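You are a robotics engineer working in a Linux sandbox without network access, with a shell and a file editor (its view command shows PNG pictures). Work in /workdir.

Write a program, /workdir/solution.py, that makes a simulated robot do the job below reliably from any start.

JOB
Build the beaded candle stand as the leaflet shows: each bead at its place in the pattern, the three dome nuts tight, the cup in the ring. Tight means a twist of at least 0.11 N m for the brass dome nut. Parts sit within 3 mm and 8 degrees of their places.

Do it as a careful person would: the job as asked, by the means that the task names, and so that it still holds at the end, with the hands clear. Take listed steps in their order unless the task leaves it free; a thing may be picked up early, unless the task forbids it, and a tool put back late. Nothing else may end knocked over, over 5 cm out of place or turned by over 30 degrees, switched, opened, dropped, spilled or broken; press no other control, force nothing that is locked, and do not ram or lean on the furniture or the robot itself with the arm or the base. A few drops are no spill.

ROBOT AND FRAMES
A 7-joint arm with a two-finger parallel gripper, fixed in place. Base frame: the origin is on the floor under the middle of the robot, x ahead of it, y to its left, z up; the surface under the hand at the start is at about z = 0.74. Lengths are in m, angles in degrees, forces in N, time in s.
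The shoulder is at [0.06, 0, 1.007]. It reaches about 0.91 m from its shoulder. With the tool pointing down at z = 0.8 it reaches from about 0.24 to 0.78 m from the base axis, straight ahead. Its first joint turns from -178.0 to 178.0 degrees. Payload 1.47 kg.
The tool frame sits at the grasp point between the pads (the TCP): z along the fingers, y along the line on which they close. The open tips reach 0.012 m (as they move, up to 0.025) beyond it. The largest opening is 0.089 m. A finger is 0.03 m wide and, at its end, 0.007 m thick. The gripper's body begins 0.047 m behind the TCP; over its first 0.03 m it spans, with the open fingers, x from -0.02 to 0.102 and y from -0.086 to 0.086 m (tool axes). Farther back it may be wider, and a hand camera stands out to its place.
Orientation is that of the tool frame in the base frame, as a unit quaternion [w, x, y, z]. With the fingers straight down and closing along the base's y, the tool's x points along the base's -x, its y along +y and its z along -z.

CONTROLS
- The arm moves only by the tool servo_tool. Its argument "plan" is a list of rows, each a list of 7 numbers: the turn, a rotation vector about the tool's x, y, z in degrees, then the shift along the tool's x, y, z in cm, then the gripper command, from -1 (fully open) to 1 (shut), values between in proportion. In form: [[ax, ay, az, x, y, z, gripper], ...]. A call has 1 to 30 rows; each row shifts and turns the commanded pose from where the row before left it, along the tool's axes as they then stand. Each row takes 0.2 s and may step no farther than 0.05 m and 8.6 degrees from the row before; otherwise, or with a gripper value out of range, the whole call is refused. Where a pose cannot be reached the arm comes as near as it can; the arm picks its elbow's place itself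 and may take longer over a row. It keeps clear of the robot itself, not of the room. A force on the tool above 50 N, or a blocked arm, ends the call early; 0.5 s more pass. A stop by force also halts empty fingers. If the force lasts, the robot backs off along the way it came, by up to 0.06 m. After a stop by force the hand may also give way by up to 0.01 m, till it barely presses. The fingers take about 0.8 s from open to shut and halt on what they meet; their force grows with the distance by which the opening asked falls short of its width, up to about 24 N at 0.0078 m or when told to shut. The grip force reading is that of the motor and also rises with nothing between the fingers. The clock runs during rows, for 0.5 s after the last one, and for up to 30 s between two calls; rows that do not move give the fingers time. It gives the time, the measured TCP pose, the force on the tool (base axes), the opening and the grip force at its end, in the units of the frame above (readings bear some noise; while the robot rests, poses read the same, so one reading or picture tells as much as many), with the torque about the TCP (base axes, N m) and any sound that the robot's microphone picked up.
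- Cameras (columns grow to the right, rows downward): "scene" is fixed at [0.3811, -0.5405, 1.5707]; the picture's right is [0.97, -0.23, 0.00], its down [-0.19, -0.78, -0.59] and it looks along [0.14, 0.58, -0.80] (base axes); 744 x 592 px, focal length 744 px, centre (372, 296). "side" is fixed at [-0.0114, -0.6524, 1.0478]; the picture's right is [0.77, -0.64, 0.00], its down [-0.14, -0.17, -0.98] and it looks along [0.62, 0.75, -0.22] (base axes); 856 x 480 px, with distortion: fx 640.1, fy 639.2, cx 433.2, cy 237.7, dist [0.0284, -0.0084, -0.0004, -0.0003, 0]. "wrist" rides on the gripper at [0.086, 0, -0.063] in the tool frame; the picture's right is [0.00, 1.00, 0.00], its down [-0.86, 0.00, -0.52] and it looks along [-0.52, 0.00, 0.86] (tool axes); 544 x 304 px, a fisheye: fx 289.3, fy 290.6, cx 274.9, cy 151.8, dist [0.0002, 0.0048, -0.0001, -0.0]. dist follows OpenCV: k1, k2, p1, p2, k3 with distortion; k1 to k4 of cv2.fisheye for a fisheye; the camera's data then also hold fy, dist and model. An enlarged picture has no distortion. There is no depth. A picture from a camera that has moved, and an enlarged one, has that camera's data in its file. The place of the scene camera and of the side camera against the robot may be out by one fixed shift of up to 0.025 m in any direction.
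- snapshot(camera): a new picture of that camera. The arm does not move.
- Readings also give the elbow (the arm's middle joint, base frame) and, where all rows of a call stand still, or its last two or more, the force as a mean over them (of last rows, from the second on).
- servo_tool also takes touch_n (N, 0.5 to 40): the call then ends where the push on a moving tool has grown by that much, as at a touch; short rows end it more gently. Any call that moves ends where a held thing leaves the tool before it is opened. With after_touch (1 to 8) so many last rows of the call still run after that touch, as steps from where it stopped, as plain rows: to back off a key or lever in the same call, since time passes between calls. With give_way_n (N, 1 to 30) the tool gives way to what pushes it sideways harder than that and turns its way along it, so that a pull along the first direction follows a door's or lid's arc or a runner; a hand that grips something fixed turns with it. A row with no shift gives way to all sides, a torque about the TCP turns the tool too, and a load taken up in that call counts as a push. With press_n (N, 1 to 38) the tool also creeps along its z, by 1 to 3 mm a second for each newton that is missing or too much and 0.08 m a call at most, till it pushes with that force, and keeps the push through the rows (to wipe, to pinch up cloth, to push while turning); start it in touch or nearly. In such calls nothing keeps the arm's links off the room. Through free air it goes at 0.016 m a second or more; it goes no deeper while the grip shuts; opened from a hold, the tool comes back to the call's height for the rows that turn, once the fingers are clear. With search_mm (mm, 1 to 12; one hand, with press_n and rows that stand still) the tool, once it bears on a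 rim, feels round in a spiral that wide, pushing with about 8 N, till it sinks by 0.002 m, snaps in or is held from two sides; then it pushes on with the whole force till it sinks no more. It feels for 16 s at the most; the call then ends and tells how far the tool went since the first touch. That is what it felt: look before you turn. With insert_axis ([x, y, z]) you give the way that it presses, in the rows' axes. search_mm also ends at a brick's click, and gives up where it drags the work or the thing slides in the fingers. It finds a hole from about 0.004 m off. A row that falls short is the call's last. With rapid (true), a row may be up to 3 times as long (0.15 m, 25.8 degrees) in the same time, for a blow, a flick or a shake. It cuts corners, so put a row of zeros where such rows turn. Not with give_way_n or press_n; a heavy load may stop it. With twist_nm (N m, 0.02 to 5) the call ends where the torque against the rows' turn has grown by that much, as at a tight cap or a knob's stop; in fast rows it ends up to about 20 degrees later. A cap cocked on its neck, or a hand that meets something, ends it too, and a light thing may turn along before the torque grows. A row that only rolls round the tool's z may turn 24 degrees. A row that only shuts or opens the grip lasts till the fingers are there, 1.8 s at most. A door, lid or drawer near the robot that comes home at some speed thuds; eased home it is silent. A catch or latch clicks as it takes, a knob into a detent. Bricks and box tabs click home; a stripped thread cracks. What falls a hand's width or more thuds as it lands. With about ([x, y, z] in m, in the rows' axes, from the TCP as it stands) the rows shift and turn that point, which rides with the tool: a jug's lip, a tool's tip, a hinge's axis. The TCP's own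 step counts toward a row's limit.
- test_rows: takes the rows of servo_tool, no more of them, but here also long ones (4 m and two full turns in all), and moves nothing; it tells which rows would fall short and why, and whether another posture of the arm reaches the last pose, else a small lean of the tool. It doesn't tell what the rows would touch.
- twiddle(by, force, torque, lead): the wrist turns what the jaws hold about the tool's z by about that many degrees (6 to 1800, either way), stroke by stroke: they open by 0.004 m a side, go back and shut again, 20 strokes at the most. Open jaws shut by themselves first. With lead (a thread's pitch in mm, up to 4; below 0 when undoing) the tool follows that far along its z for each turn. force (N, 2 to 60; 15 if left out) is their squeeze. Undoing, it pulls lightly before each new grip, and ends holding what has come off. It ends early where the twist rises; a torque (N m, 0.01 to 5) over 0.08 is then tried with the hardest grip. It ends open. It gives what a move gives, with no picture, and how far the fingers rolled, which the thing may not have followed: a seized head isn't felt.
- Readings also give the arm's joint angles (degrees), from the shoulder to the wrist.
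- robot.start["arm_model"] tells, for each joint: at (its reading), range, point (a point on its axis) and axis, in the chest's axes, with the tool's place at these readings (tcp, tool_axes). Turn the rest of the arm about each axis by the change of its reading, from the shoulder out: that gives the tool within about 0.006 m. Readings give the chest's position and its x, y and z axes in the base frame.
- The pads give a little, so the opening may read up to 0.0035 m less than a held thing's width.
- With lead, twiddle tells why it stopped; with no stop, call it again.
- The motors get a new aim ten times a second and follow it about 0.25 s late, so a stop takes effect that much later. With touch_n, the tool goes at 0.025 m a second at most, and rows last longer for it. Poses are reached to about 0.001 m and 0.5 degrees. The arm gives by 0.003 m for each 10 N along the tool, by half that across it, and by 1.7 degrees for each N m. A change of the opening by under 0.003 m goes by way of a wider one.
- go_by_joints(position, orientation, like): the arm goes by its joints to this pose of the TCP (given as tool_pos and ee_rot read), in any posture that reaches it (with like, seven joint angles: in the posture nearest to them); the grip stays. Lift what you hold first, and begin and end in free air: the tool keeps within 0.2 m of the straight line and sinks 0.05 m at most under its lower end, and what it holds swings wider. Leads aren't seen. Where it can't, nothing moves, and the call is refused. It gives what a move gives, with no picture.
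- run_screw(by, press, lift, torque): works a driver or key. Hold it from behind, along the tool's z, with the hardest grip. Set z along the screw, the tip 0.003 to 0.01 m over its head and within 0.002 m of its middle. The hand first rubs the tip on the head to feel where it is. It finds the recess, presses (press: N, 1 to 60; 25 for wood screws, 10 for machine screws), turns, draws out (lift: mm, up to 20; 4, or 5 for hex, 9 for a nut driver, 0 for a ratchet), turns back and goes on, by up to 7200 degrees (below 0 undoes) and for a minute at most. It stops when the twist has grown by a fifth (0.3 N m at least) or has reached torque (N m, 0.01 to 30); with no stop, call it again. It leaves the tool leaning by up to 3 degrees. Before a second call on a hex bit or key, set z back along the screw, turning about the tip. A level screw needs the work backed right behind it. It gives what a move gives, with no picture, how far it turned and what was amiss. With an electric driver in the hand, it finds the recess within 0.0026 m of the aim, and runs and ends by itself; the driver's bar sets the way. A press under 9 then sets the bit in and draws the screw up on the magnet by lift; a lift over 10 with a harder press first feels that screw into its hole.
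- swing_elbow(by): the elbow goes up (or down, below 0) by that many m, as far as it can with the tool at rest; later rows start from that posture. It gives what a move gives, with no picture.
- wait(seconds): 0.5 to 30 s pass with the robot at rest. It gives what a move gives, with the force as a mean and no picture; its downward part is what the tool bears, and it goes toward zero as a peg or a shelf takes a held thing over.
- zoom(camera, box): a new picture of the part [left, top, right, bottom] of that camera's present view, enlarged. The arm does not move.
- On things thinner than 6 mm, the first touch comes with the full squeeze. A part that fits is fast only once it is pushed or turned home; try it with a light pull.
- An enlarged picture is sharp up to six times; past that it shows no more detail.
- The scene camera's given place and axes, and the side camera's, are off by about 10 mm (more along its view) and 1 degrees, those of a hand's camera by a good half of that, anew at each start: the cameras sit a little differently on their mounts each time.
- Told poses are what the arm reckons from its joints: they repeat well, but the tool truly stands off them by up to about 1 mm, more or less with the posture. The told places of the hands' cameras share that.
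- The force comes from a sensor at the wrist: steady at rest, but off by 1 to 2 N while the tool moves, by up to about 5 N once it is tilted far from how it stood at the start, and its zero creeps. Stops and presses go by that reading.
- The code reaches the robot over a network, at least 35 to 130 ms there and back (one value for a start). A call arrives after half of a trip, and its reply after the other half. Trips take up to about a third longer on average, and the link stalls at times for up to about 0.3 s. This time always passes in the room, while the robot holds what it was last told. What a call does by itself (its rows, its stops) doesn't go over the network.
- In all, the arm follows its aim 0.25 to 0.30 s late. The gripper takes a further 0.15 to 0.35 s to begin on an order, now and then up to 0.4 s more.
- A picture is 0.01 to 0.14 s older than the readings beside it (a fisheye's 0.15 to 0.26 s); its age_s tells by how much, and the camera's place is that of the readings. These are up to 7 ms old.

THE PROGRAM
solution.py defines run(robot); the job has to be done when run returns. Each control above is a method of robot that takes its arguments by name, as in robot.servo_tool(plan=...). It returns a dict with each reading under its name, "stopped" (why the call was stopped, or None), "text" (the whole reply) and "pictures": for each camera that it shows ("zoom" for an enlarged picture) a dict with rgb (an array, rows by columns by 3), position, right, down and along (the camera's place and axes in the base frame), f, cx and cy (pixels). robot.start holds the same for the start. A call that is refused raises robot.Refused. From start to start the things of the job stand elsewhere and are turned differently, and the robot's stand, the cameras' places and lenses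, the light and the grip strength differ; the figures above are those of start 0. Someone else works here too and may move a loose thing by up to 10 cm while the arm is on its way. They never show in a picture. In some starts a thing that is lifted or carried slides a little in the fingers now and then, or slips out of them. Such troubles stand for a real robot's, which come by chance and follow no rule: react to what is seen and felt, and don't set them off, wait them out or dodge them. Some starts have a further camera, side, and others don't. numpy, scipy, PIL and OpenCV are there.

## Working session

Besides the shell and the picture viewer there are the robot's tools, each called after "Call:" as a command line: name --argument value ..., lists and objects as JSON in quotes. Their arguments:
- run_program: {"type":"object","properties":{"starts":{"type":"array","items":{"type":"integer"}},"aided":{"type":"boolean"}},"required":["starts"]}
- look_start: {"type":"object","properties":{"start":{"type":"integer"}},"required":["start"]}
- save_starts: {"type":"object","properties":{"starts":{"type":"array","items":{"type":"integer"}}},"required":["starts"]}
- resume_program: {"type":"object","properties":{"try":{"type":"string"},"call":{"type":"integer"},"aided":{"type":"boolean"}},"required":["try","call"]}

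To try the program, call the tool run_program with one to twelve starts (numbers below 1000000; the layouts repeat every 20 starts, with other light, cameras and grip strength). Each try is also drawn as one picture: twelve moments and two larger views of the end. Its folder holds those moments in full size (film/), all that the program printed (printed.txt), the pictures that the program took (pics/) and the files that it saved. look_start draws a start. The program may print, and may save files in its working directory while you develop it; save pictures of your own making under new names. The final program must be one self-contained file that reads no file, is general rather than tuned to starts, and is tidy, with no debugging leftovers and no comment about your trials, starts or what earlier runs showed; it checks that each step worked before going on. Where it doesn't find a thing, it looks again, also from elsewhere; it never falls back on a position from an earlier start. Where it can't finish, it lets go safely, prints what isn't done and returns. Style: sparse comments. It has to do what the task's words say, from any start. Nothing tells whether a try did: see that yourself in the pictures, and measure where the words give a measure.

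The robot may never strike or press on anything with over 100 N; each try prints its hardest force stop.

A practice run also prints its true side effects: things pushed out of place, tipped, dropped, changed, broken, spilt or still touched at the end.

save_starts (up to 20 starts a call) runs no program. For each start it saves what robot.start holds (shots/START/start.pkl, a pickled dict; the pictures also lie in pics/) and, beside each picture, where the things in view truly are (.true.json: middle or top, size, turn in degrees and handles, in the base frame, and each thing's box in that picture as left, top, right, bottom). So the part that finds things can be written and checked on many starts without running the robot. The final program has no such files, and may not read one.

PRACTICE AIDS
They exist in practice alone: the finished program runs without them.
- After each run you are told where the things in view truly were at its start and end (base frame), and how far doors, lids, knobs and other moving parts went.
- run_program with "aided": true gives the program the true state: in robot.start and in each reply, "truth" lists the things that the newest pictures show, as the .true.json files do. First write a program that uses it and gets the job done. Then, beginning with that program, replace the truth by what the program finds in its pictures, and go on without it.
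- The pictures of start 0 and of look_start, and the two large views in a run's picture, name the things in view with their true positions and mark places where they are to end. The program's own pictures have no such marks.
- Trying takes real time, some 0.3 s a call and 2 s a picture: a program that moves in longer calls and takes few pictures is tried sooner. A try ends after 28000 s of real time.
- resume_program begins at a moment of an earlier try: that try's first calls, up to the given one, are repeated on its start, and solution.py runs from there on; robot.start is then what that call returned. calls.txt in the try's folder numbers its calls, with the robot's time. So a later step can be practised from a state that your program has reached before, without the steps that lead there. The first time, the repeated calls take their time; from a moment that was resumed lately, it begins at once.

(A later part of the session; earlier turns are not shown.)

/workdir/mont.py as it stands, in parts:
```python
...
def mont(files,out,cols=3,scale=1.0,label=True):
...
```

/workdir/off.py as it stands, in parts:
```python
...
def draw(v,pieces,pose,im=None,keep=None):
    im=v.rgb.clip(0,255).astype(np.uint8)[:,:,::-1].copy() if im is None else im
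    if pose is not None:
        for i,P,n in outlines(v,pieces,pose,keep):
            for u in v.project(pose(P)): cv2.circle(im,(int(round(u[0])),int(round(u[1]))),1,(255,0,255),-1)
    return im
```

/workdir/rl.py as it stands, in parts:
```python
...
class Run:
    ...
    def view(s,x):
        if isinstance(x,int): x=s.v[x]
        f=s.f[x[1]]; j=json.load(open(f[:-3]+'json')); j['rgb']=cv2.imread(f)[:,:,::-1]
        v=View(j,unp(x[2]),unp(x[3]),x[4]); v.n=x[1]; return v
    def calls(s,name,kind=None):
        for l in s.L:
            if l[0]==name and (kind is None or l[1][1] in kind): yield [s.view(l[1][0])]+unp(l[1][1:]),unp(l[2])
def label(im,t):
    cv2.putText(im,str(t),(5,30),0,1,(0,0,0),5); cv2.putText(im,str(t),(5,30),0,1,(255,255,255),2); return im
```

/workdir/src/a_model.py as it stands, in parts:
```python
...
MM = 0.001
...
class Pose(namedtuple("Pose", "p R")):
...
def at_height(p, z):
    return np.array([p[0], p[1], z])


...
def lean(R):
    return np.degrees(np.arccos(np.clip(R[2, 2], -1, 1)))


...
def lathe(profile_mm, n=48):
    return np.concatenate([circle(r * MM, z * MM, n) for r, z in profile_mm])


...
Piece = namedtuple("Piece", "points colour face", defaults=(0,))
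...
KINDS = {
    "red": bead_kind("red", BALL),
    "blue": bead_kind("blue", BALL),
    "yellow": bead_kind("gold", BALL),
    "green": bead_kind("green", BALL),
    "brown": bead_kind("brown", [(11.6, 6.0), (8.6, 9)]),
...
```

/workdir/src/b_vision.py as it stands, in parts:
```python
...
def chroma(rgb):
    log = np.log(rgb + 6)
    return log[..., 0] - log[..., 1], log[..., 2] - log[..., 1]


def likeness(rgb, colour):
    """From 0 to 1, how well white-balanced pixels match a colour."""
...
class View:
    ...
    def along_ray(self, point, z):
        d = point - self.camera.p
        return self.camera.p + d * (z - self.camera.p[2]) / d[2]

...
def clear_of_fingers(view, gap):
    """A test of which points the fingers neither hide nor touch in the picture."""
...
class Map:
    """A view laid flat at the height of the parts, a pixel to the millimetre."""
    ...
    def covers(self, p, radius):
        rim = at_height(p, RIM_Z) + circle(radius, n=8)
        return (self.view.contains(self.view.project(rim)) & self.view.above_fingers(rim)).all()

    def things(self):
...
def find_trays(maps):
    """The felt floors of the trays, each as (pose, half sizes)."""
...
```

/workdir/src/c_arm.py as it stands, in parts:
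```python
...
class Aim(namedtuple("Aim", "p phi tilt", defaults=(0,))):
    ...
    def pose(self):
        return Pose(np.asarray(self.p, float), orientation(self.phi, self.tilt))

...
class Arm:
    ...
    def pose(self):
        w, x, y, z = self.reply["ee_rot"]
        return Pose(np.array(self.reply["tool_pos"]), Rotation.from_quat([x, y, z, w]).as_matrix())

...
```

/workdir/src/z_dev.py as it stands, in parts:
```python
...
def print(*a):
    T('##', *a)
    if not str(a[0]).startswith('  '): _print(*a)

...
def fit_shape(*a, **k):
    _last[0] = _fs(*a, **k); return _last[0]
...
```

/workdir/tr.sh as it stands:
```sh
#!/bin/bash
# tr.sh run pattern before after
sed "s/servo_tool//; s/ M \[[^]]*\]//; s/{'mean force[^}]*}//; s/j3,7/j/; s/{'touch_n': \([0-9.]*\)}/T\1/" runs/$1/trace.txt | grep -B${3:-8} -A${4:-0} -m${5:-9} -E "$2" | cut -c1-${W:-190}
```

```bash
cd /workdir && grep "find_ring" runs/012_start22/trace.txt | head -4 | cut -c1-200; W=200 ./tr.sh 012_start22 "left the tool" 8 4 1;  W=200 ./tr.sh 012_start21 "did not go in" 22 0 1 | cut -c1-150;  W=200 ./tr.sh 012_start38 "did not go in" 19 0 1 | cut -c1-170 | head -8
```

```text
80  10  t 97.0 [0.6318, 0.2349, 0.9308] phi 70.0 tilt 0.2 F [0.3, 0.1, 0.5] gap 0.0496 0.0 j -8.8 -50.4  
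81  5  t 98.7 [0.6319, 0.2353, 0.8303] phi 70.0 tilt 0.2 F [0.0, -0.2, 0.2] gap 0.0496 0.0 j -7.4 -50.7  
   find_part (pic82, brown, [0.6318 0.2355 0.757 ]) -> [0.6315 0.2346 0.7575] lean 0.0 to 11 yaw 4.5 [0.83 0.99 0.  ]
83  4  t 100.4 [0.6311, 0.2345, 0.83] phi 89.8 tilt -0.2 F [0.2, 0.0, 0.2] gap 0.0316 0.0 j -3.2 -69.1  
84  3 T4.0 t 103.5 [0.631, 0.2349, 0.7745] phi 89.8 tilt -0.2 F [0.1, -0.1, 0.5] gap 0.0316 0.1 j -4.4 -70.0  
85  1  t 104.9 [0.631, 0.2348, 0.7746] phi 89.8 tilt -0.2 F [0.1, -0.1, 0.5] gap 0.0228 27.4 j -4.4 -70.0  
86  3  t 106.1 [0.6315, 0.2341, 0.8302] phi 89.8 tilt -0.2 F [-0.1, -0.1, 0.2] gap 0.0228 28.1 j -4.3 -69.5  
87  4  t 107.6 [0.6315, 0.2342, 0.9296] phi 90.3 tilt -0.1 F [0.2, 0.1, 0.0] gap 0.0 22.9 j -3.8 -69.3  {'heard': 'thud'}
88  12  t 108.4 [0.6314, 0.2344, 0.9297] phi 90.2 tilt -0.1 F [0.6, -0.1, 0.9] gap 0.0 22.5 j -3.7 -69.1 stopped in row 1: the held thing left the tool; the commanded pose is now the measured one {'st
## brown bead on the front left rod: the arm was stopped (stopped in row 1: the held thing left the tool; the commanded pose is now the measured one)
89  8  t 110.6 [0.5813, 0.0951, 0.9298] phi 90.2 tilt -0.2 F [0.0, -0.1, 0.4] gap 0.0 22.2 j -6.7 -81.2  
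   find_fitted (pic90, brown, [0.5807 0.0752 0.768 ] lean 0.0 to 0 yaw 0.3) -> None [0.   0.19 0.  ]
91  5  t 112.4 [0.6073, 0.0505, 0.9504] phi 90.2 tilt -0.2 F [0.0, -0.2, 0.1] gap 0.0 23.2 j -8.3 -86.7  
262  3  t 366.6 [0.3992, 0.141, 0.8222] phi 139.8 tilt -0.0 F [0.1, 0.3, -0.6] gap 0.0223 28.1 j -19.6 -115.2  
263  5  t 368.3 [0.3991, 0.1412, 0.9301] phi 139.8 tilt -0.0 F [0.3, 0.2, -0.4] gap 0.0223 27.9 j -21.0 -110.8  
264  19  t 372.8 [0.6594, -0.019, 0.9312] phi 0.5 tilt -0.1 F [-0.3, 0.2, -0.7] gap 0.022 27.6 j -35.2 -13.6  
265  3  t 374.0 [0.6586, -0.0195, 0.9094] phi 0.0 tilt -0.1 F [0.2, 0.4, -1.0] gap 0.022 27.5 j -34.6 -13.7  
   find_tip (pic266, [ 0.6587 -0.02    0.865 ], 0.06999999999999999) -> [ 0.6588 -0.0201  0.865 ] [0.96]
   find_held (pic266, blue, [0.0003 0.     0.0188] lean 179.6 to 2 yaw 138.7) -> [ 0.0004 -0.0002  0.0172] lean 169.1 to 90 yaw 141.1 [0.76 0.64 0.  ]
267  5  t 375.8 [0.6586, -0.0215, 0.8949] phi 0.0 tilt -0.1 F [0.4, 0.5, -0.9] gap 0.022 27.9 j -34.1 -14.2  
268  18 T4.0 t 377.6 [0.6583, -0.0213, 0.8816] phi 0.0 tilt -0.1 F [0.1, 0.6, 0.1] gap 0.022 28.1 j -33.5 -14.5 stopped in row 6: the force on the too
269  15 T6.0 t 378.7 [0.6583, -0.0213, 0.8806] phi 0.0 tilt -0.1 F [0.5, 0.7, -1.4] gap 0.022 28.2 j -33.4 -14.4 stopped in row 3: the force on the to
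270  12  t 381.8 [0.6598, -0.0221, 0.8918] phi 0.0 tilt -0.0 F [0.0, 0.2, -0.9] gap 0.022 27.5 j -33.5 -14.2  
271  17 T4.0 t 382.9 [0.6595, -0.022, 0.8896] phi 0.0 tilt 0.1 F [-0.5, 0.0, -0.5] gap 0.022 27.5 j -33.3 -14.2 stopped in row 2: the force on the too
272  17 T6.0 t 384.1 [0.6596, -0.0219, 0.8897] phi 0.0 tilt -0.0 F [-0.5, 0.4, -0.4] gap 0.022 27.6 j -33.2 -14.2 stopped in row 3: the force on the t
273  4  t 385.5 [0.6576, -0.0226, 0.8918] phi 0.0 tilt -0.0 F [0.1, 0.0, -0.9] gap 0.022 28.0 j -33.4 -14.1  
274  17 T4.0 t 387.2 [0.6577, -0.0213, 0.8806] phi 0.0 tilt -0.0 F [1.9, 0.9, -1.7] gap 0.022 27.9 j -32.8 -14.2 stopped in row 5: the force on the to
275  15 T6.0 t 388.4 [0.658, -0.0213, 0.8802] phi 0.1 tilt 0.0 F [2.3, 1.2, -1.9] gap 0.022 27.5 j -32.7 -14.1 stopped in row 3: the force on the tool
276  12  t 391.4 [0.6578, -0.0237, 0.8911] phi 0.0 tilt -0.0 F [0.3, 0.4, -0.7] gap 0.022 27.6 j -32.9 -14.1  
277  17 T4.0 t 393.0 [0.6582, -0.0228, 0.8814] phi 0.0 tilt -0.0 F [1.1, 0.6, -0.6] gap 0.022 28.3 j -32.4 -14.2 stopped in row 5: the force on the to
278  15 T6.0 t 394.2 [0.6586, -0.0227, 0.8802] phi 0.1 tilt 0.0 F [2.6, 1.7, -1.9] gap 0.022 27.9 j -32.2 -14.1 stopped in row 3: the force on the too
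279  12  t 397.3 [0.6573, -0.0222, 0.8914] phi 0.0 tilt -0.0 F [0.1, 0.3, -0.9] gap 0.022 28.0 j -32.4 -13.8  
280  17 T4.0 t 398.8 [0.6578, -0.023, 0.8813] phi -0.3 tilt 0.2 F [0.8, 0.6, -0.3] gap 0.022 27.6 j -31.9 -13.8 stopped in row 5: the force on the too
281  15 T6.0 t 400.1 [0.6582, -0.0229, 0.8804] phi -0.3 tilt -0.1 F [0.9, 0.7, -0.9] gap 0.022 27.9 j -31.9 -13.7 stopped in row 3: the force on the t
282  12  t 403.2 [0.6579, -0.0222, 0.8914] phi 0.1 tilt 0.3 F [-0.1, 0.7, -1.1] gap 0.022 27.3 j -32.0 -13.5  
## blue bead on the back rod: the blue part did not go in
185  3  t 255.1 [0.5809, 0.025, 0.9087] phi 0.1 tilt -0.2 F [0.0, -0.1, 0.1] gap 0.0223 28.1 j -38.1 -5.8  
   find_tip (pic186, [0.5815 0.0252 0.865 ], 0.06999999999999999) -> [0.5807 0.0256 0.865 ] [0.95]
   find_held (pic186, red, [0.0002 0.     0.0175] lean 179.5 to -133 yaw 3.3) -> [ 0.0003 -0.0002  0.0159] lean 169.4 to -91 yaw -3.6 [0.76 0.66 0.  ]
187  5  t 256.8 [0.5807, 0.0272, 0.8936] phi 0.1 tilt -0.2 F [-0.1, -0.1, 0.2] gap 0.0223 27.8 j -37.4 -6.2  
188  18 T4.0 t 258.5 [0.581, 0.0264, 0.8802] phi 0.1 tilt -0.2 F [0.2, -0.5, 0.2] gap 0.0223 27.7 j -36.7 -7.0 stopped in row 6: the force on the tool changed by as much 
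189  15 T6.0 t 259.6 [0.5809, 0.0264, 0.8801] phi 0.1 tilt -0.2 F [-0.2, -0.7, 0.5] gap 0.0223 27.7 j -36.6 -7.0 stopped in row 3: the force on the tool changed by as muc
190  11  t 262.4 [0.5809, 0.0279, 0.889] phi 0.1 tilt 0.2 F [-0.2, -0.1, 0.1] gap 0.0223 27.6 j -36.9 -5.8  
191  17 T4.0 t 263.8 [0.5812, 0.0265, 0.8802] phi -0.0 tilt 0.2 F [0.2, -2.7, 0.0] gap 0.0223 27.7 j -36.4 -6.3 stopped in row 4: the force on the tool changed by as much
```

```bash
cd /workdir && cat > t34.py <<'E'
from rl import *
r=Run('012_start31'); ims=[]
for a,o in list(r.calls('find_held',['nut','cup'])):
    ims.append(label(draw(a[0],KINDS[a[1]].pieces,a[0].hand@o),a[0].n))
for a,o in list(r.calls('find_fitted',['nut','cup']))[2:6]:
    ims.append(label(draw(a[0],KINDS[a[1]].pieces,o),a[0].n))
for a,o in list(r.calls('find_part',['nut','cup']))[-4:]:
    ims.append(label(draw(a[0],KINDS[a[1]].pieces,o),a[0].n))
mont.mont(ims,'tmp/m.png',4,0.9)
E
python3 t34.py
```

```text
(no output)
```

View /workdir/tmp/m.png

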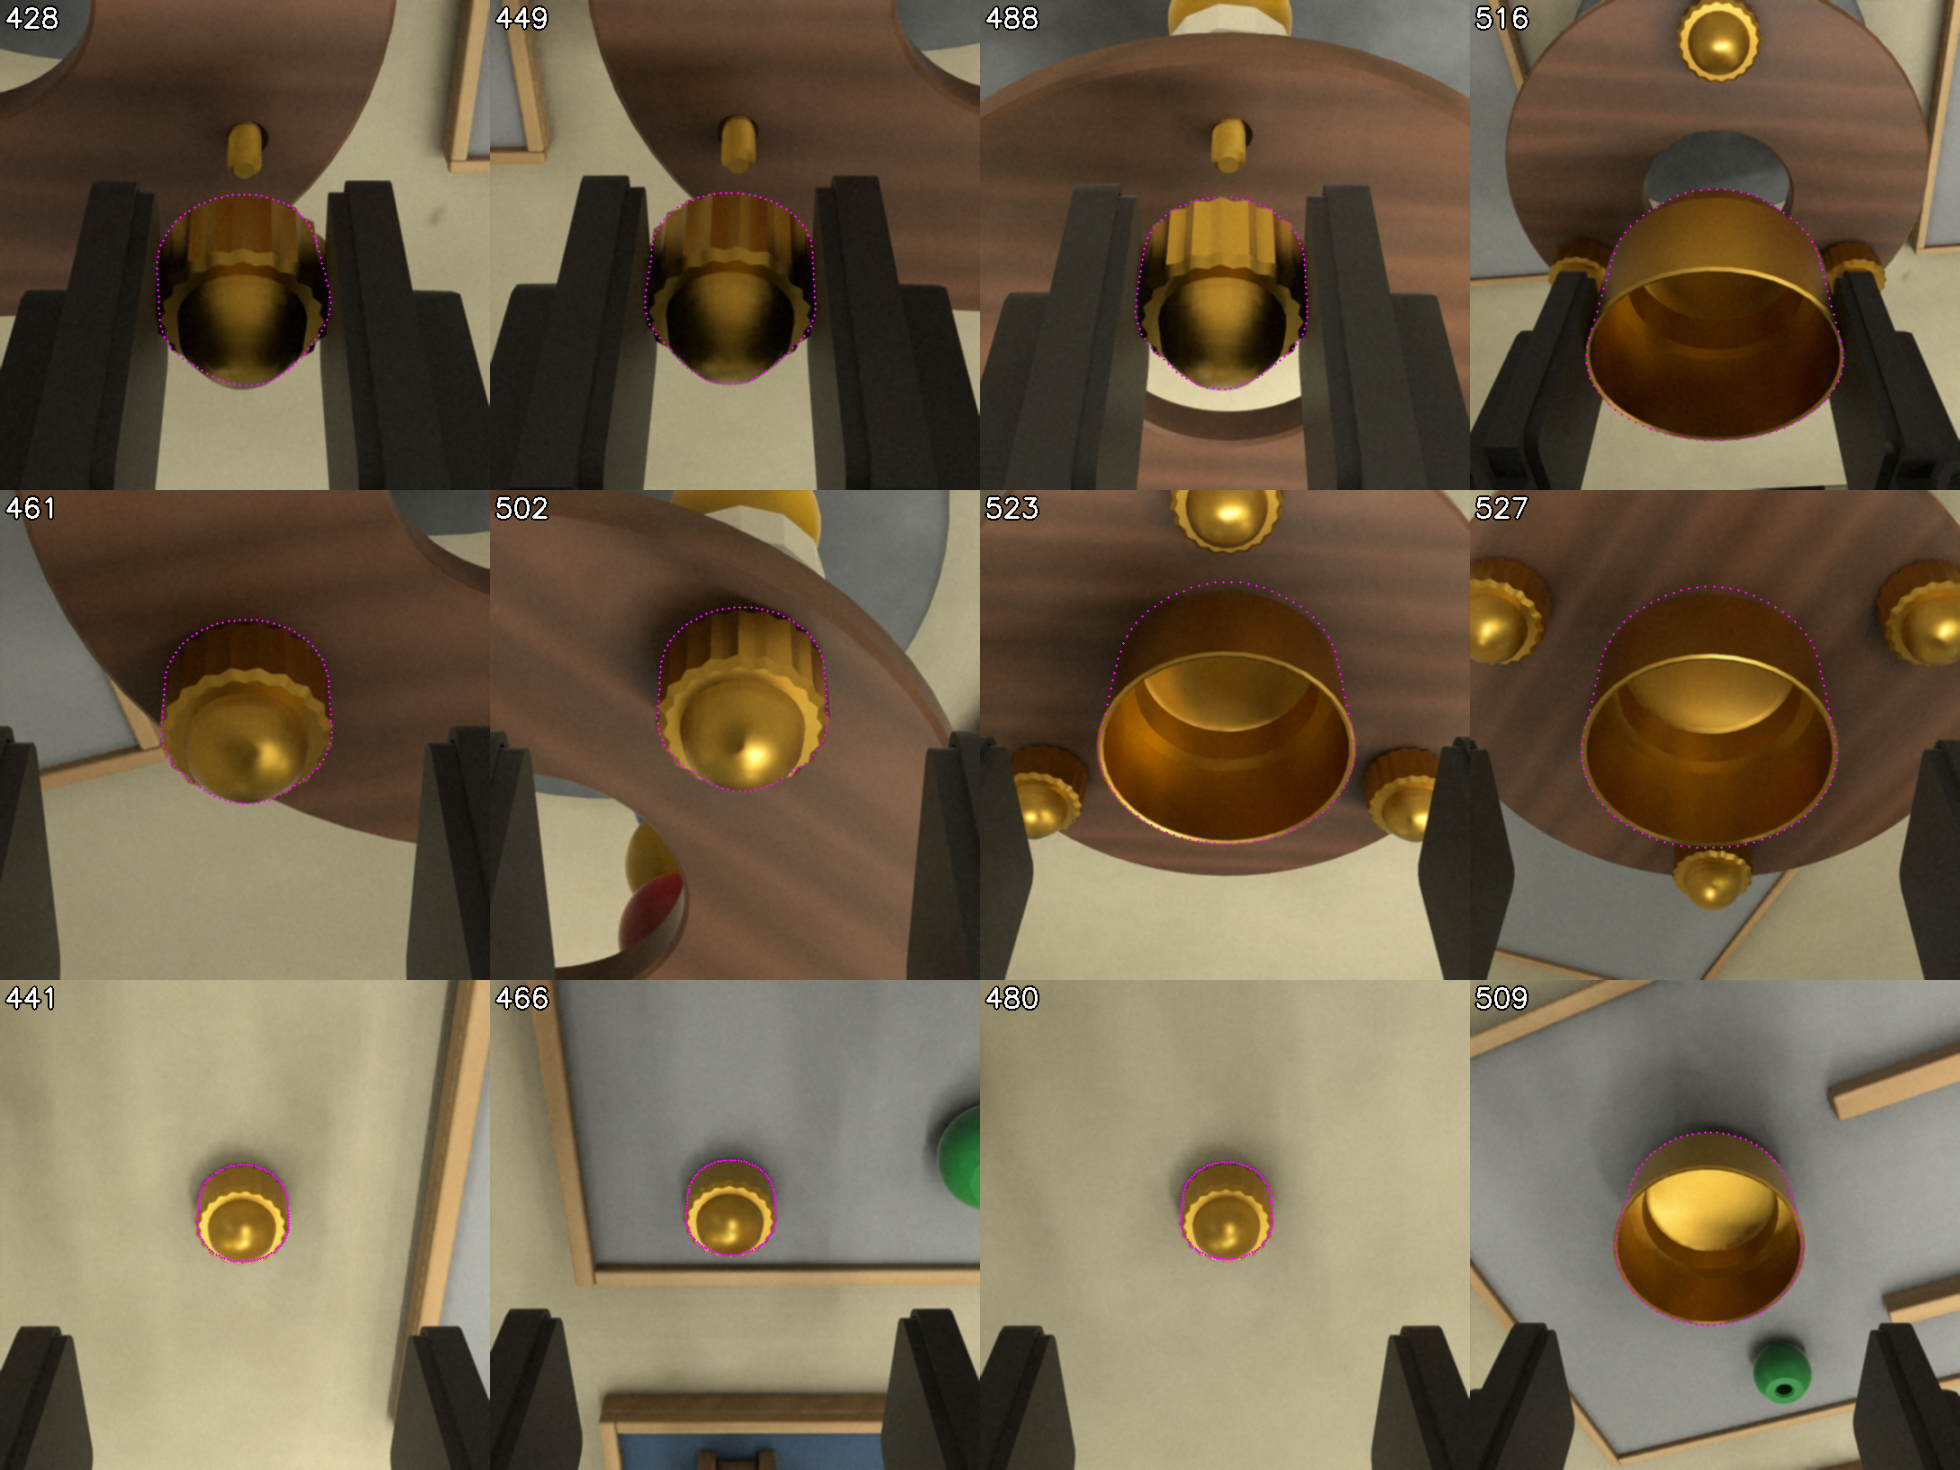

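```bash
cd /workdir && cat > t35.py <<'E'
from rl import *
r=Run('012_start31')
V=[a[0] for a,o in r.calls('find_fitted',['cup'])]
best=[]
for R in np.arange(25.6,26.9,.2):
  for H in np.arange(20,25,.5):
    P=[Piece(lathe([(R,0),(R,H)],72),'gold'),Piece(lathe([(R,H)],72),'edge',1)]
    F=[fit_shape(v,P,Pose(np.array([.6085,-.062,.857]),np.eye(3)),(.3,.3,.01,.01,.01,1),1.5*MM) for v in V[:4]]
    best.append((round(np.mean([f.score for f in F]),3),round(R,2),H,(np.std([f.pose.p for f in F],0)/MM).round(2)[:2],np.mean([f.support for f in F],0).round(2)))
for b in sorted(best,key=lambda b:-b[0])[:6]: print(b)
v1=r.view(509); v2=r.view(516); best=[]
R,H=sorted(best,key=lambda b:-b[0])[0][1:3] if best else (26.2,22)
for R in (26,26.2,26.4):
 for H in (22,23):
  for fr in (22,22.5,23,23.5):
   for fh in (6,7,8,9,10):
    P=[Piece(lathe([(fr,0),(R,fh),(R,fh+H)],72),'gold'),Piece(lathe([(R,fh+H)],72),'edge',1)]
    f1=fit_shape(v1,P,Pose(np.array([.5816,-.2469,.748]),np.eye(3)),(2,2,.01,.01,.01,1),2.5*MM)
    p=v2.hand([0,0,.0418]); f2=fit_shape(v2,P,Pose(p,np.eye(3)),(2,2,.01,.01,.01,1),2.5*MM,keep=clear_of_fingers(v2,.0525))
    best.append((round(f1.score+f2.score,3),R,H,fr,fh,f1.pose.p.round(4),((f2.pose.p-p)/MM).round(2),f1.support.round(2),f2.support.round(2)))
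for b in sorted(best,key=lambda b:-b[0])[:8]: print(b)
r=Run('012_start22'); ims=[]
ns=[n for n in sorted(r.v) if 14<n<45]
for n in ns:
    v=r.view(n)
    if v.f<500:
        m=Map(v)
        if m.covers(np.array([.692,-.17,.76]),.05):
            i,j=512,530; c=m.rgb[i-90:i+90,j-90:j+90]; ims+= [c[:,:,::-1].clip(0,255).astype(np.uint8),np.dstack([likeness(c,'brown')*255]*3).astype(np.uint8)]
            a,b=chroma(c[40:60,70:110]); print(n,c[40:60,70:110].mean((0,1)),a.mean(),a.std(),b.mean(),b.std(),v.gain if hasattr(v,'gain') else r.v[n][4])
mont.mont(ims,'tmp/m.png',4,2)
E
python3 t35.py
```

```text
(1.005, 26.4, 22.0, array([0.18, 0.19]), array([0.87, 0.94]))
(0.977, 26.6, 21.5, array([0.45, 0.47]), array([0.83, 0.95]))
(0.92, 26.4, 22.5, array([0.05, 0.14]), array([0.78, 0.94]))
(0.907, 26.6, 22.0, array([0.25, 0.27]), array([0.81, 0.9 ]))
(0.882, 26.2, 22.5, array([0.08, 0.15]), array([0.83, 0.85]))
(0.882, 26.2, 23.0, array([0.33, 0.45]), array([0.74, 0.94]))
(1.298, 26, 23, 23, 10, array([ 0.5825, -0.2464,  0.748 ]), array([-0.72, -0.24,  0.  ]), array([0.66, 0.79]), array([0.63, 0.85]))
(1.291, 26, 23, 23.5, 10, array([ 0.5823, -0.2466,  0.748 ]), array([-0.81, -0.23,  0.  ]), array([0.63, 0.83]), array([0.61, 0.84]))
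(1.288, 26.4, 23, 23.5, 10, array([ 0.5819, -0.2463,  0.748 ]), array([-0.92,  0.23, -0.  ]), array([0.64, 0.68]), array([0.76, 0.89]))
(1.246, 26.2, 23, 23.5, 10, array([ 0.5815, -0.2465,  0.748 ]), array([-0.85,  0.11,  0.  ]), array([0.59, 0.79]), array([0.71, 0.8 ]))
(1.189, 26.4, 23, 23, 10, array([ 0.5819, -0.2463,  0.748 ]), array([-0.73,  0.19, -0.  ]), array([0.65, 0.66]), array([0.72, 0.82]))
(1.139, 26, 23, 22.5, 10, array([ 0.5826, -0.2463,  0.748 ]), array([-0.72, -0.25,  0.  ]), array([0.62, 0.77]), array([0.52, 0.85]))
(1.134, 26.2, 23, 23, 10, array([ 0.5816, -0.2465,  0.748 ]), array([-0.75,  0.11,  0.  ]), array([0.53, 0.77]), array([0.67, 0.8 ]))
(1.117, 26, 23, 22, 10, array([ 0.5826, -0.2463,  0.748 ]), array([-0.74, -0.26,  0.  ]), array([0.59, 0.78]), array([0.52, 0.85]))
26 [119.585    91.04981  71.01803] 0.2575616 0.00936806 -0.23116744 0.007452464 [0.99278133 1.         0.99329555]
28 [117.718796  94.10991   77.55827 ] 0.21157211 0.009709816 -0.18066593 0.008436793 [0.99278133 1.         0.99329555]
30 [116.51578  88.70129  69.01237] 0.25729978 0.009733419 -0.23301758 0.008018067 [0.99278133 1.         0.99329555]
38 [132.4729  106.26911  87.86579] 0.209576 0.009454193 -0.17896266 0.008153241 [0.99278133 1.         0.99329555]
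```

View /workdir/tmp/m.png

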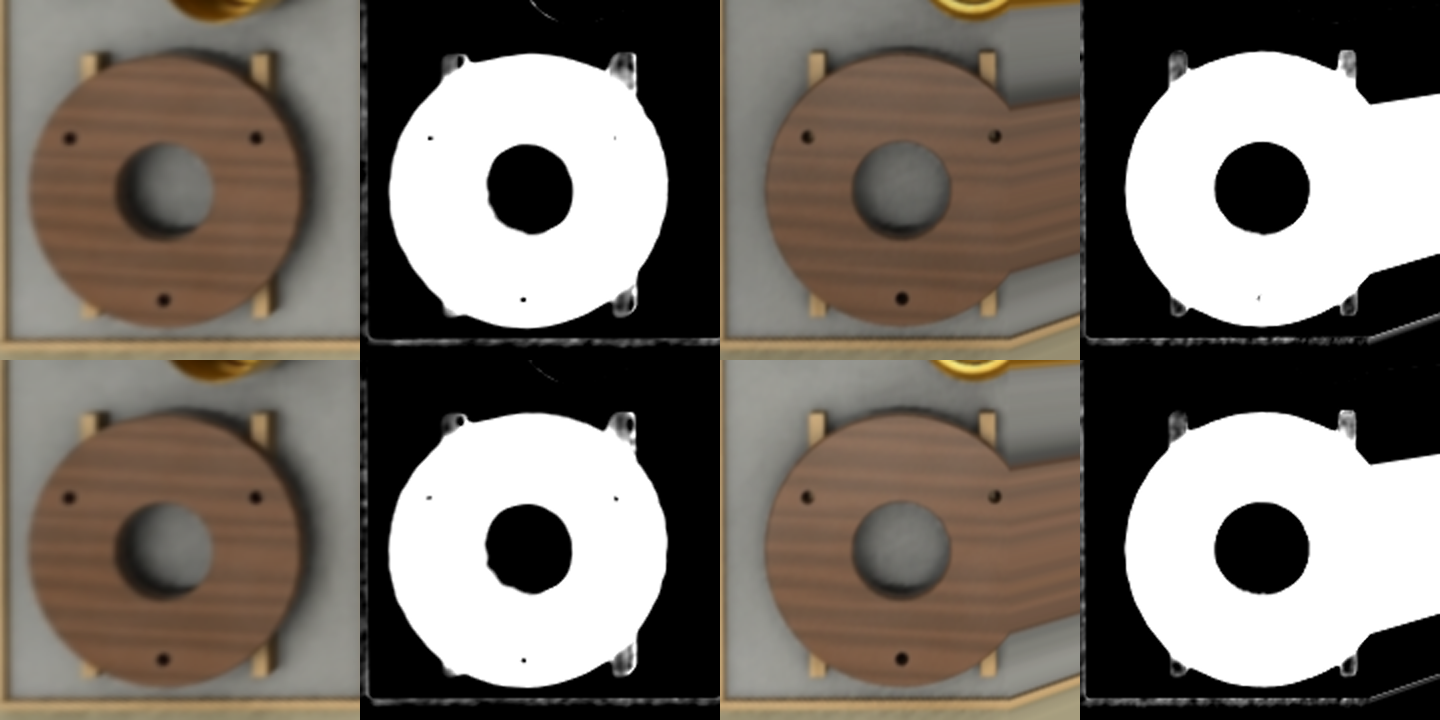

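```bash
cd /workdir && grep "^loose" runs/012_start22/trace.txt; cat > t36.py <<'E'
from rl import *
r=Run('012_start22'); M=[]
for n in [n for n in sorted(r.v) if 14<n<45]:
    v=r.view(n)
    if v.f<500:
        m=Map(v); M.append(m); print(n,v.hand.p.round(2),[(t.kind,t.p[:2].round(3).tolist()) for t in m.things() if t.p[1]<-.05])
print(find_trays(M[:4]))
felt = sum(likeness(m.rgb, "grey") * m.valid for m in M[:4])/np.maximum(sum(m.valid.astype(int) for m in M[:4]), 1)
rgb = sum(m.rgb * m.valid[...,None] for m in M[:4])/np.maximum(sum(m.valid.astype(int) for m in M[:4]), 1)[...,None]
mont.mont([np.dstack([felt*255]*3).astype(np.uint8),rgb[:,:,::-1].clip(0,255).astype(np.uint8)],'tmp/m.png',1,.6)
E
python3 t36.py; grep -c . runs/012_start22/trace.txt; grep -n "ring" runs/012_start22/trace.txt | head
```

```text
loose [('blue', [0.578, 0.292, 0.757]), ('blue', [0.58, 0.375, 0.749]), ('blue', [0.625, 0.402, 0.749]), ('brown', [0.514, 0.26, 0.757]), ('brown', [0.632, 0.235, 0.757]), ('brown', [0.739, 0.178, 0.757]), ('cup', [0.582, -0.136, 0.765]), ('green', [0.582, -0.225, 0.757]), ('nut', [0.383, -0.043, 0.749]), ('nut', [0.435, -0.191, 0.749]), ('nut', [0.524, -0.17, 0.757]), ('nut', [0.697, -0.346, 0.753]), ('red', [0.577, 0.178, 0.757]), ('red', [0.685, 0.178, 0.757]), ('red', [0.748, 0.243, 0.757]), ('white', [0.631, 0.178, 0.757]), ('white', [0.634, 0.277, 0.757]), ('white', [0.686, 0.236, 0.757]), ('yellow', [0.343, 0.247, 0.749]), ('yellow', [0.444, 0.236, 0.749]), ('yellow', [0.578, 0.235, 0.757])] (([0.631  0.2335 0.752 ] lean 0.0 to 0 yaw 0.0, [0.138  0.0935]), ([ 0.6315 -0.1695  0.752 ] lean 0.0 to 0 yaw 0.0, [0.1385 0.0885]))
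16 [0.63 0.01 0.93] [('white', [0.67, -0.086]), ('white', [0.704, -0.086])]
18 [0.63 0.05 0.93] []
20 [0.59 0.05 0.93] []
22 [0.55 0.   1.09] []
24 [0.55 0.24 1.09] []
26 [ 0.55 -0.    1.09] [('cup', [0.584, -0.147]), ('nut', [0.437, -0.187]), ('nut', [0.524, -0.171]), ('brown', [0.848, -0.216]), ('white', [0.548, -0.16]), ('white', [0.618, -0.165]), ('white', [0.62, -0.146])]
28 [ 0.55 -0.23  1.09] [('nut', [0.436, -0.19]), ('nut', [0.523, -0.17]), ('nut', [0.697, -0.348]), ('nut', [0.711, -0.414]), ('red', [0.822, -0.256]), ('green', [0.582, -0.226]), ('brown', [0.825, -0.429]), ('brown', [0.826, -0.371]), ('brown', [0.832, -0.274]), ('brown', [0.843, -0.379]), ('white', [0.806, -0.219]), ('white', [0.845, -0.416])]
30 [0.55 0.   1.09] [('cup', [0.583, -0.148]), ('nut', [0.437, -0.187]), ('nut', [0.524, -0.171]), ('brown', [0.848, -0.216]), ('white', [0.548, -0.16]), ('white', [0.618, -0.166]), ('white', [0.62, -0.146]), ('white', [0.692, -0.167])]
38 [ 0.55 -0.23  1.09] [('nut', [0.436, -0.19]), ('nut', [0.523, -0.17]), ('nut', [0.697, -0.349]), ('nut', [0.711, -0.414]), ('red', [0.822, -0.256]), ('green', [0.582, -0.226]), ('brown', [0.825, -0.429]), ('brown', [0.825, -0.371]), ('brown', [0.832, -0.273]), ('brown', [0.844, -0.381]), ('white', [0.846, -0.416])]
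43 [0.55 0.   1.09] []
[(Pose(p=array([0.63262743, 0.20417902, 0.752     ]), R=array([[ 0.9994141 , -0.03422651,  0.        ],
       [ 0.03422651,  0.9994141 ,  0.        ],
       [ 0.        ,  0.        ,  1.        ]])), array([0.13476062, 0.06099907]))]
932
679:== step 17 ring call 641
724:## ring: no ring part is in sight
726:   find_fitted (pic685, ring, [0.6072 0.0298 0.853 ] lean 0.0 to 124 yaw 0.2) -> None [0.02 0.34 0.72 0.67 0.72]
730:   find_fitted (pic689, ring, [0.6072 0.0299 0.853 ] lean 0.0 to 139 yaw 0.2) -> None [0.   0.27 0.73 0.67 0.7 ]
732:   find_fitted (pic691, ring, [0.6072 0.0299 0.853 ] lean 0.0 to 139 yaw 0.2) -> None [0.01 0.17 0.71 0.69 0.74]
734:   find_fitted (pic693, ring, [0.6072 0.0299 0.853 ] lean 0.0 to 139 yaw 0.2) -> None [0.01 0.26 0.7  0.8  0.69]
777:## ring: no ring part is in sight
779:   find_fitted (pic734, ring, [0.6073 0.0305 0.853 ] lean 0.0 to -174 yaw 0.3) -> None [0.01 0.33 0.68 0.81 0.71]
783:   find_fitted (pic738, ring, [0.6073 0.0307 0.853 ] lean 0.0 to -153 yaw 0.2) -> None [0.02 0.24 0.68 0.76 0.75]
785:   find_fitted (pic740, ring, [0.6073 0.0307 0.853 ] lean 0.0 to -153 yaw 0.2) -> None [0.01 0.24 0.68 0.8  0.69]
```

View /workdir/tmp/m.png

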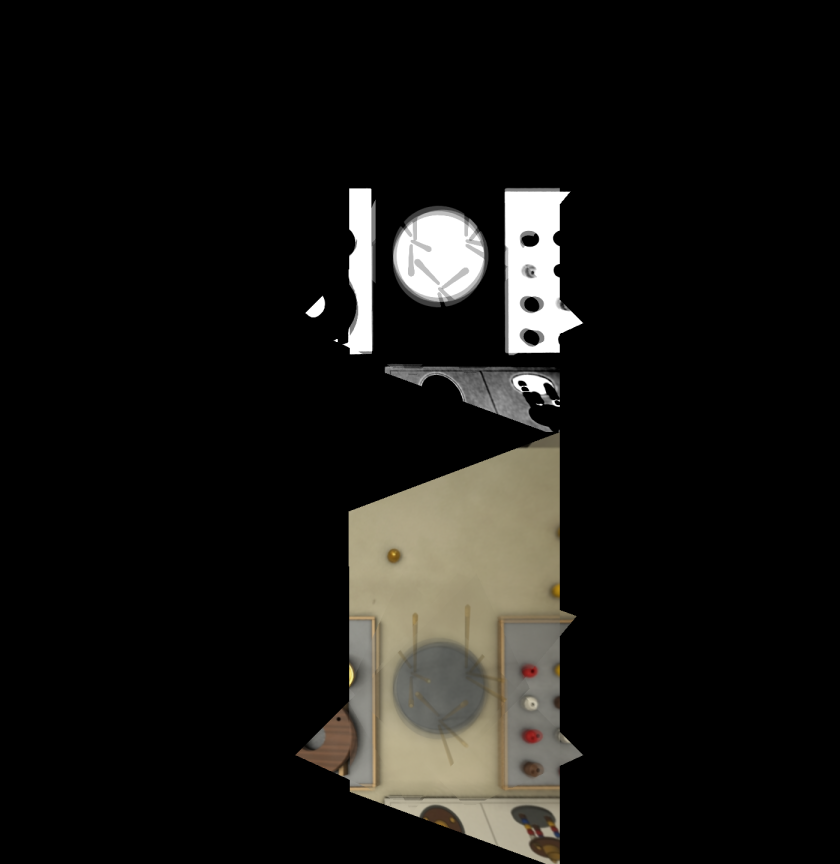

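```bash
cd /workdir && cat > t37.py <<'E'
from rl import *
ims=[]
for s in (21,22,31,38):
    r=Run(f'012_start{s}'); k=0
    for a,o in r.calls('find_part'):
        if o and o.p[1]<-.3 and o.p[0]>.6 and k<2: ims.append(label(draw(a[0],KINDS[a[1]].pieces,o),f'{s} {a[1]} {lean(o.R):.0f}')); k+=1
ims.append(cv2.resize(cv2.imread('runs/012_start22/film/'+sorted(__import__('os').listdir('runs/012_start22/film'))[0]),None,fx=.73,fy=.73))
mont.mont(ims,'tmp/m.png',3,.8)
mont.mont([cv2.imread(f'shots/{s}/pics/000_scene.png')[330:,330:] for s in range(20)],'tmp/n.png',5,.6)
E
python3 t37.py
```

```text
(no output)
```

View /workdir/tmp/m.png

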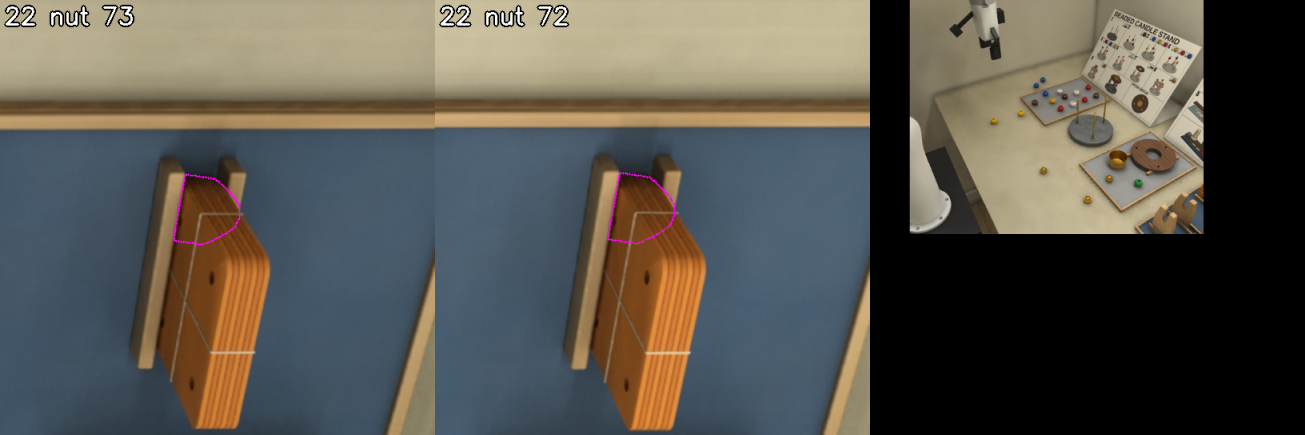

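View /workdir/tmp/n.png

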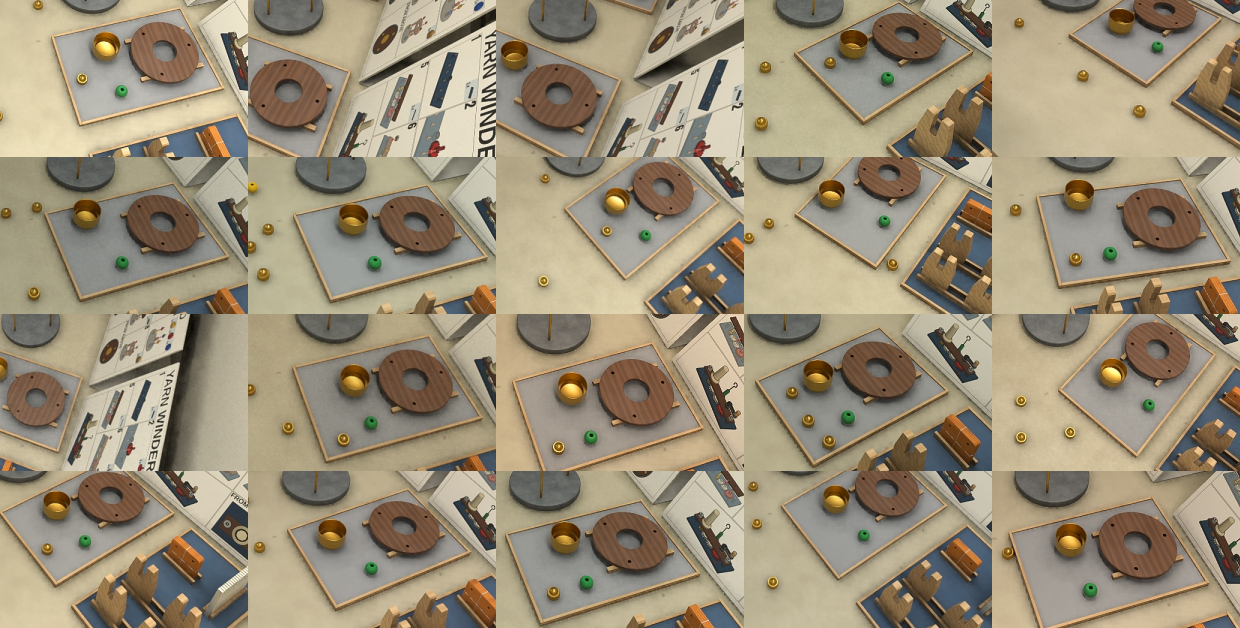

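```bash
cd /workdir && cat > t35.py <<'E'
from rl import *
r=Run('012_start31')
v1=r.view(509); v2=r.view(516); best=[]
V=[(v1,np.array([.5816,-.2469,.748]))]
for s in (21,22,31,38):
    for a,o in list(Run(f'012_start{s}').calls('find_part',['cup']))[:1]:
        if o: V.append((a[0],at_height(a[0].along_ray(o.p,.765),.748)))
for R in (26.1,26.3):
 for T in (31.5,32,32.5,33,33.5,34):
  for fr in (23,23.5,24):
    P=[Piece(lathe([(fr,0),(R,T-22.2),(R,T)],72),'gold'),Piece(lathe([(R,T)],72),'edge',1)]
    F=[fit_shape(v,P,Pose(p,np.eye(3)),(2,2,.01,.01,.01,1),2.5*MM) for v,p in V]
    p=v2.hand([0,0,.0418]); f2=fit_shape(v2,P,Pose(p,np.eye(3)),(2,2,.01,.01,.01,1),2.5*MM,keep=clear_of_fingers(v2,.0525))
    best.append((round(sum(f.score for f in F)+2*f2.score,3),R,T,fr,F[0].pose.p.round(4),((f2.pose.p-p)/MM).round(2),np.mean([f.support for f in F],0).round(2),f2.support.round(2)))
for b in sorted(best,key=lambda b:-b[0])[:8]: print(b)
E
python3 t35.py
```

```text
(4.917, 26.1, 33.5, 23, array([ 0.5817, -0.2461,  0.748 ]), array([-0.24,  0.14, -0.  ]), array([0.68, 0.8 ]), array([0.74, 0.87]))
(4.867, 26.1, 33, 23, array([ 0.5824, -0.2465,  0.748 ]), array([-0.77, -0.18,  0.  ]), array([0.69, 0.82]), array([0.63, 0.87]))
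(4.791, 26.1, 33, 23.5, array([ 0.582 , -0.2466,  0.748 ]), array([-0.84, -0.17, -0.  ]), array([0.67, 0.81]), array([0.66, 0.86]))
(4.707, 26.1, 32.5, 23.5, array([ 0.5823, -0.2468,  0.748 ]), array([-1.27, -0.19,  0.01]), array([0.69, 0.82]), array([0.62, 0.8 ]))
(4.549, 26.1, 32.5, 24, array([ 0.5821, -0.2469,  0.748 ]), array([-1.41, -0.22,  0.  ]), array([0.66, 0.82]), array([0.63, 0.77]))
(4.534, 26.3, 32.5, 23.5, array([ 0.5821, -0.2469,  0.748 ]), array([-1.41, -0.1 ,  0.  ]), array([0.69, 0.77]), array([0.63, 0.87]))
(4.513, 26.3, 33, 23.5, array([ 0.5817, -0.2465,  0.748 ]), array([-0.88,  0.2 , -0.  ]), array([0.67, 0.74]), array([0.77, 0.87]))
(4.508, 26.1, 33.5, 23.5, array([ 0.5816, -0.2462,  0.748 ]), array([-0.22,  0.15,  0.  ]), array([0.65, 0.81]), array([0.59, 0.87]))
```

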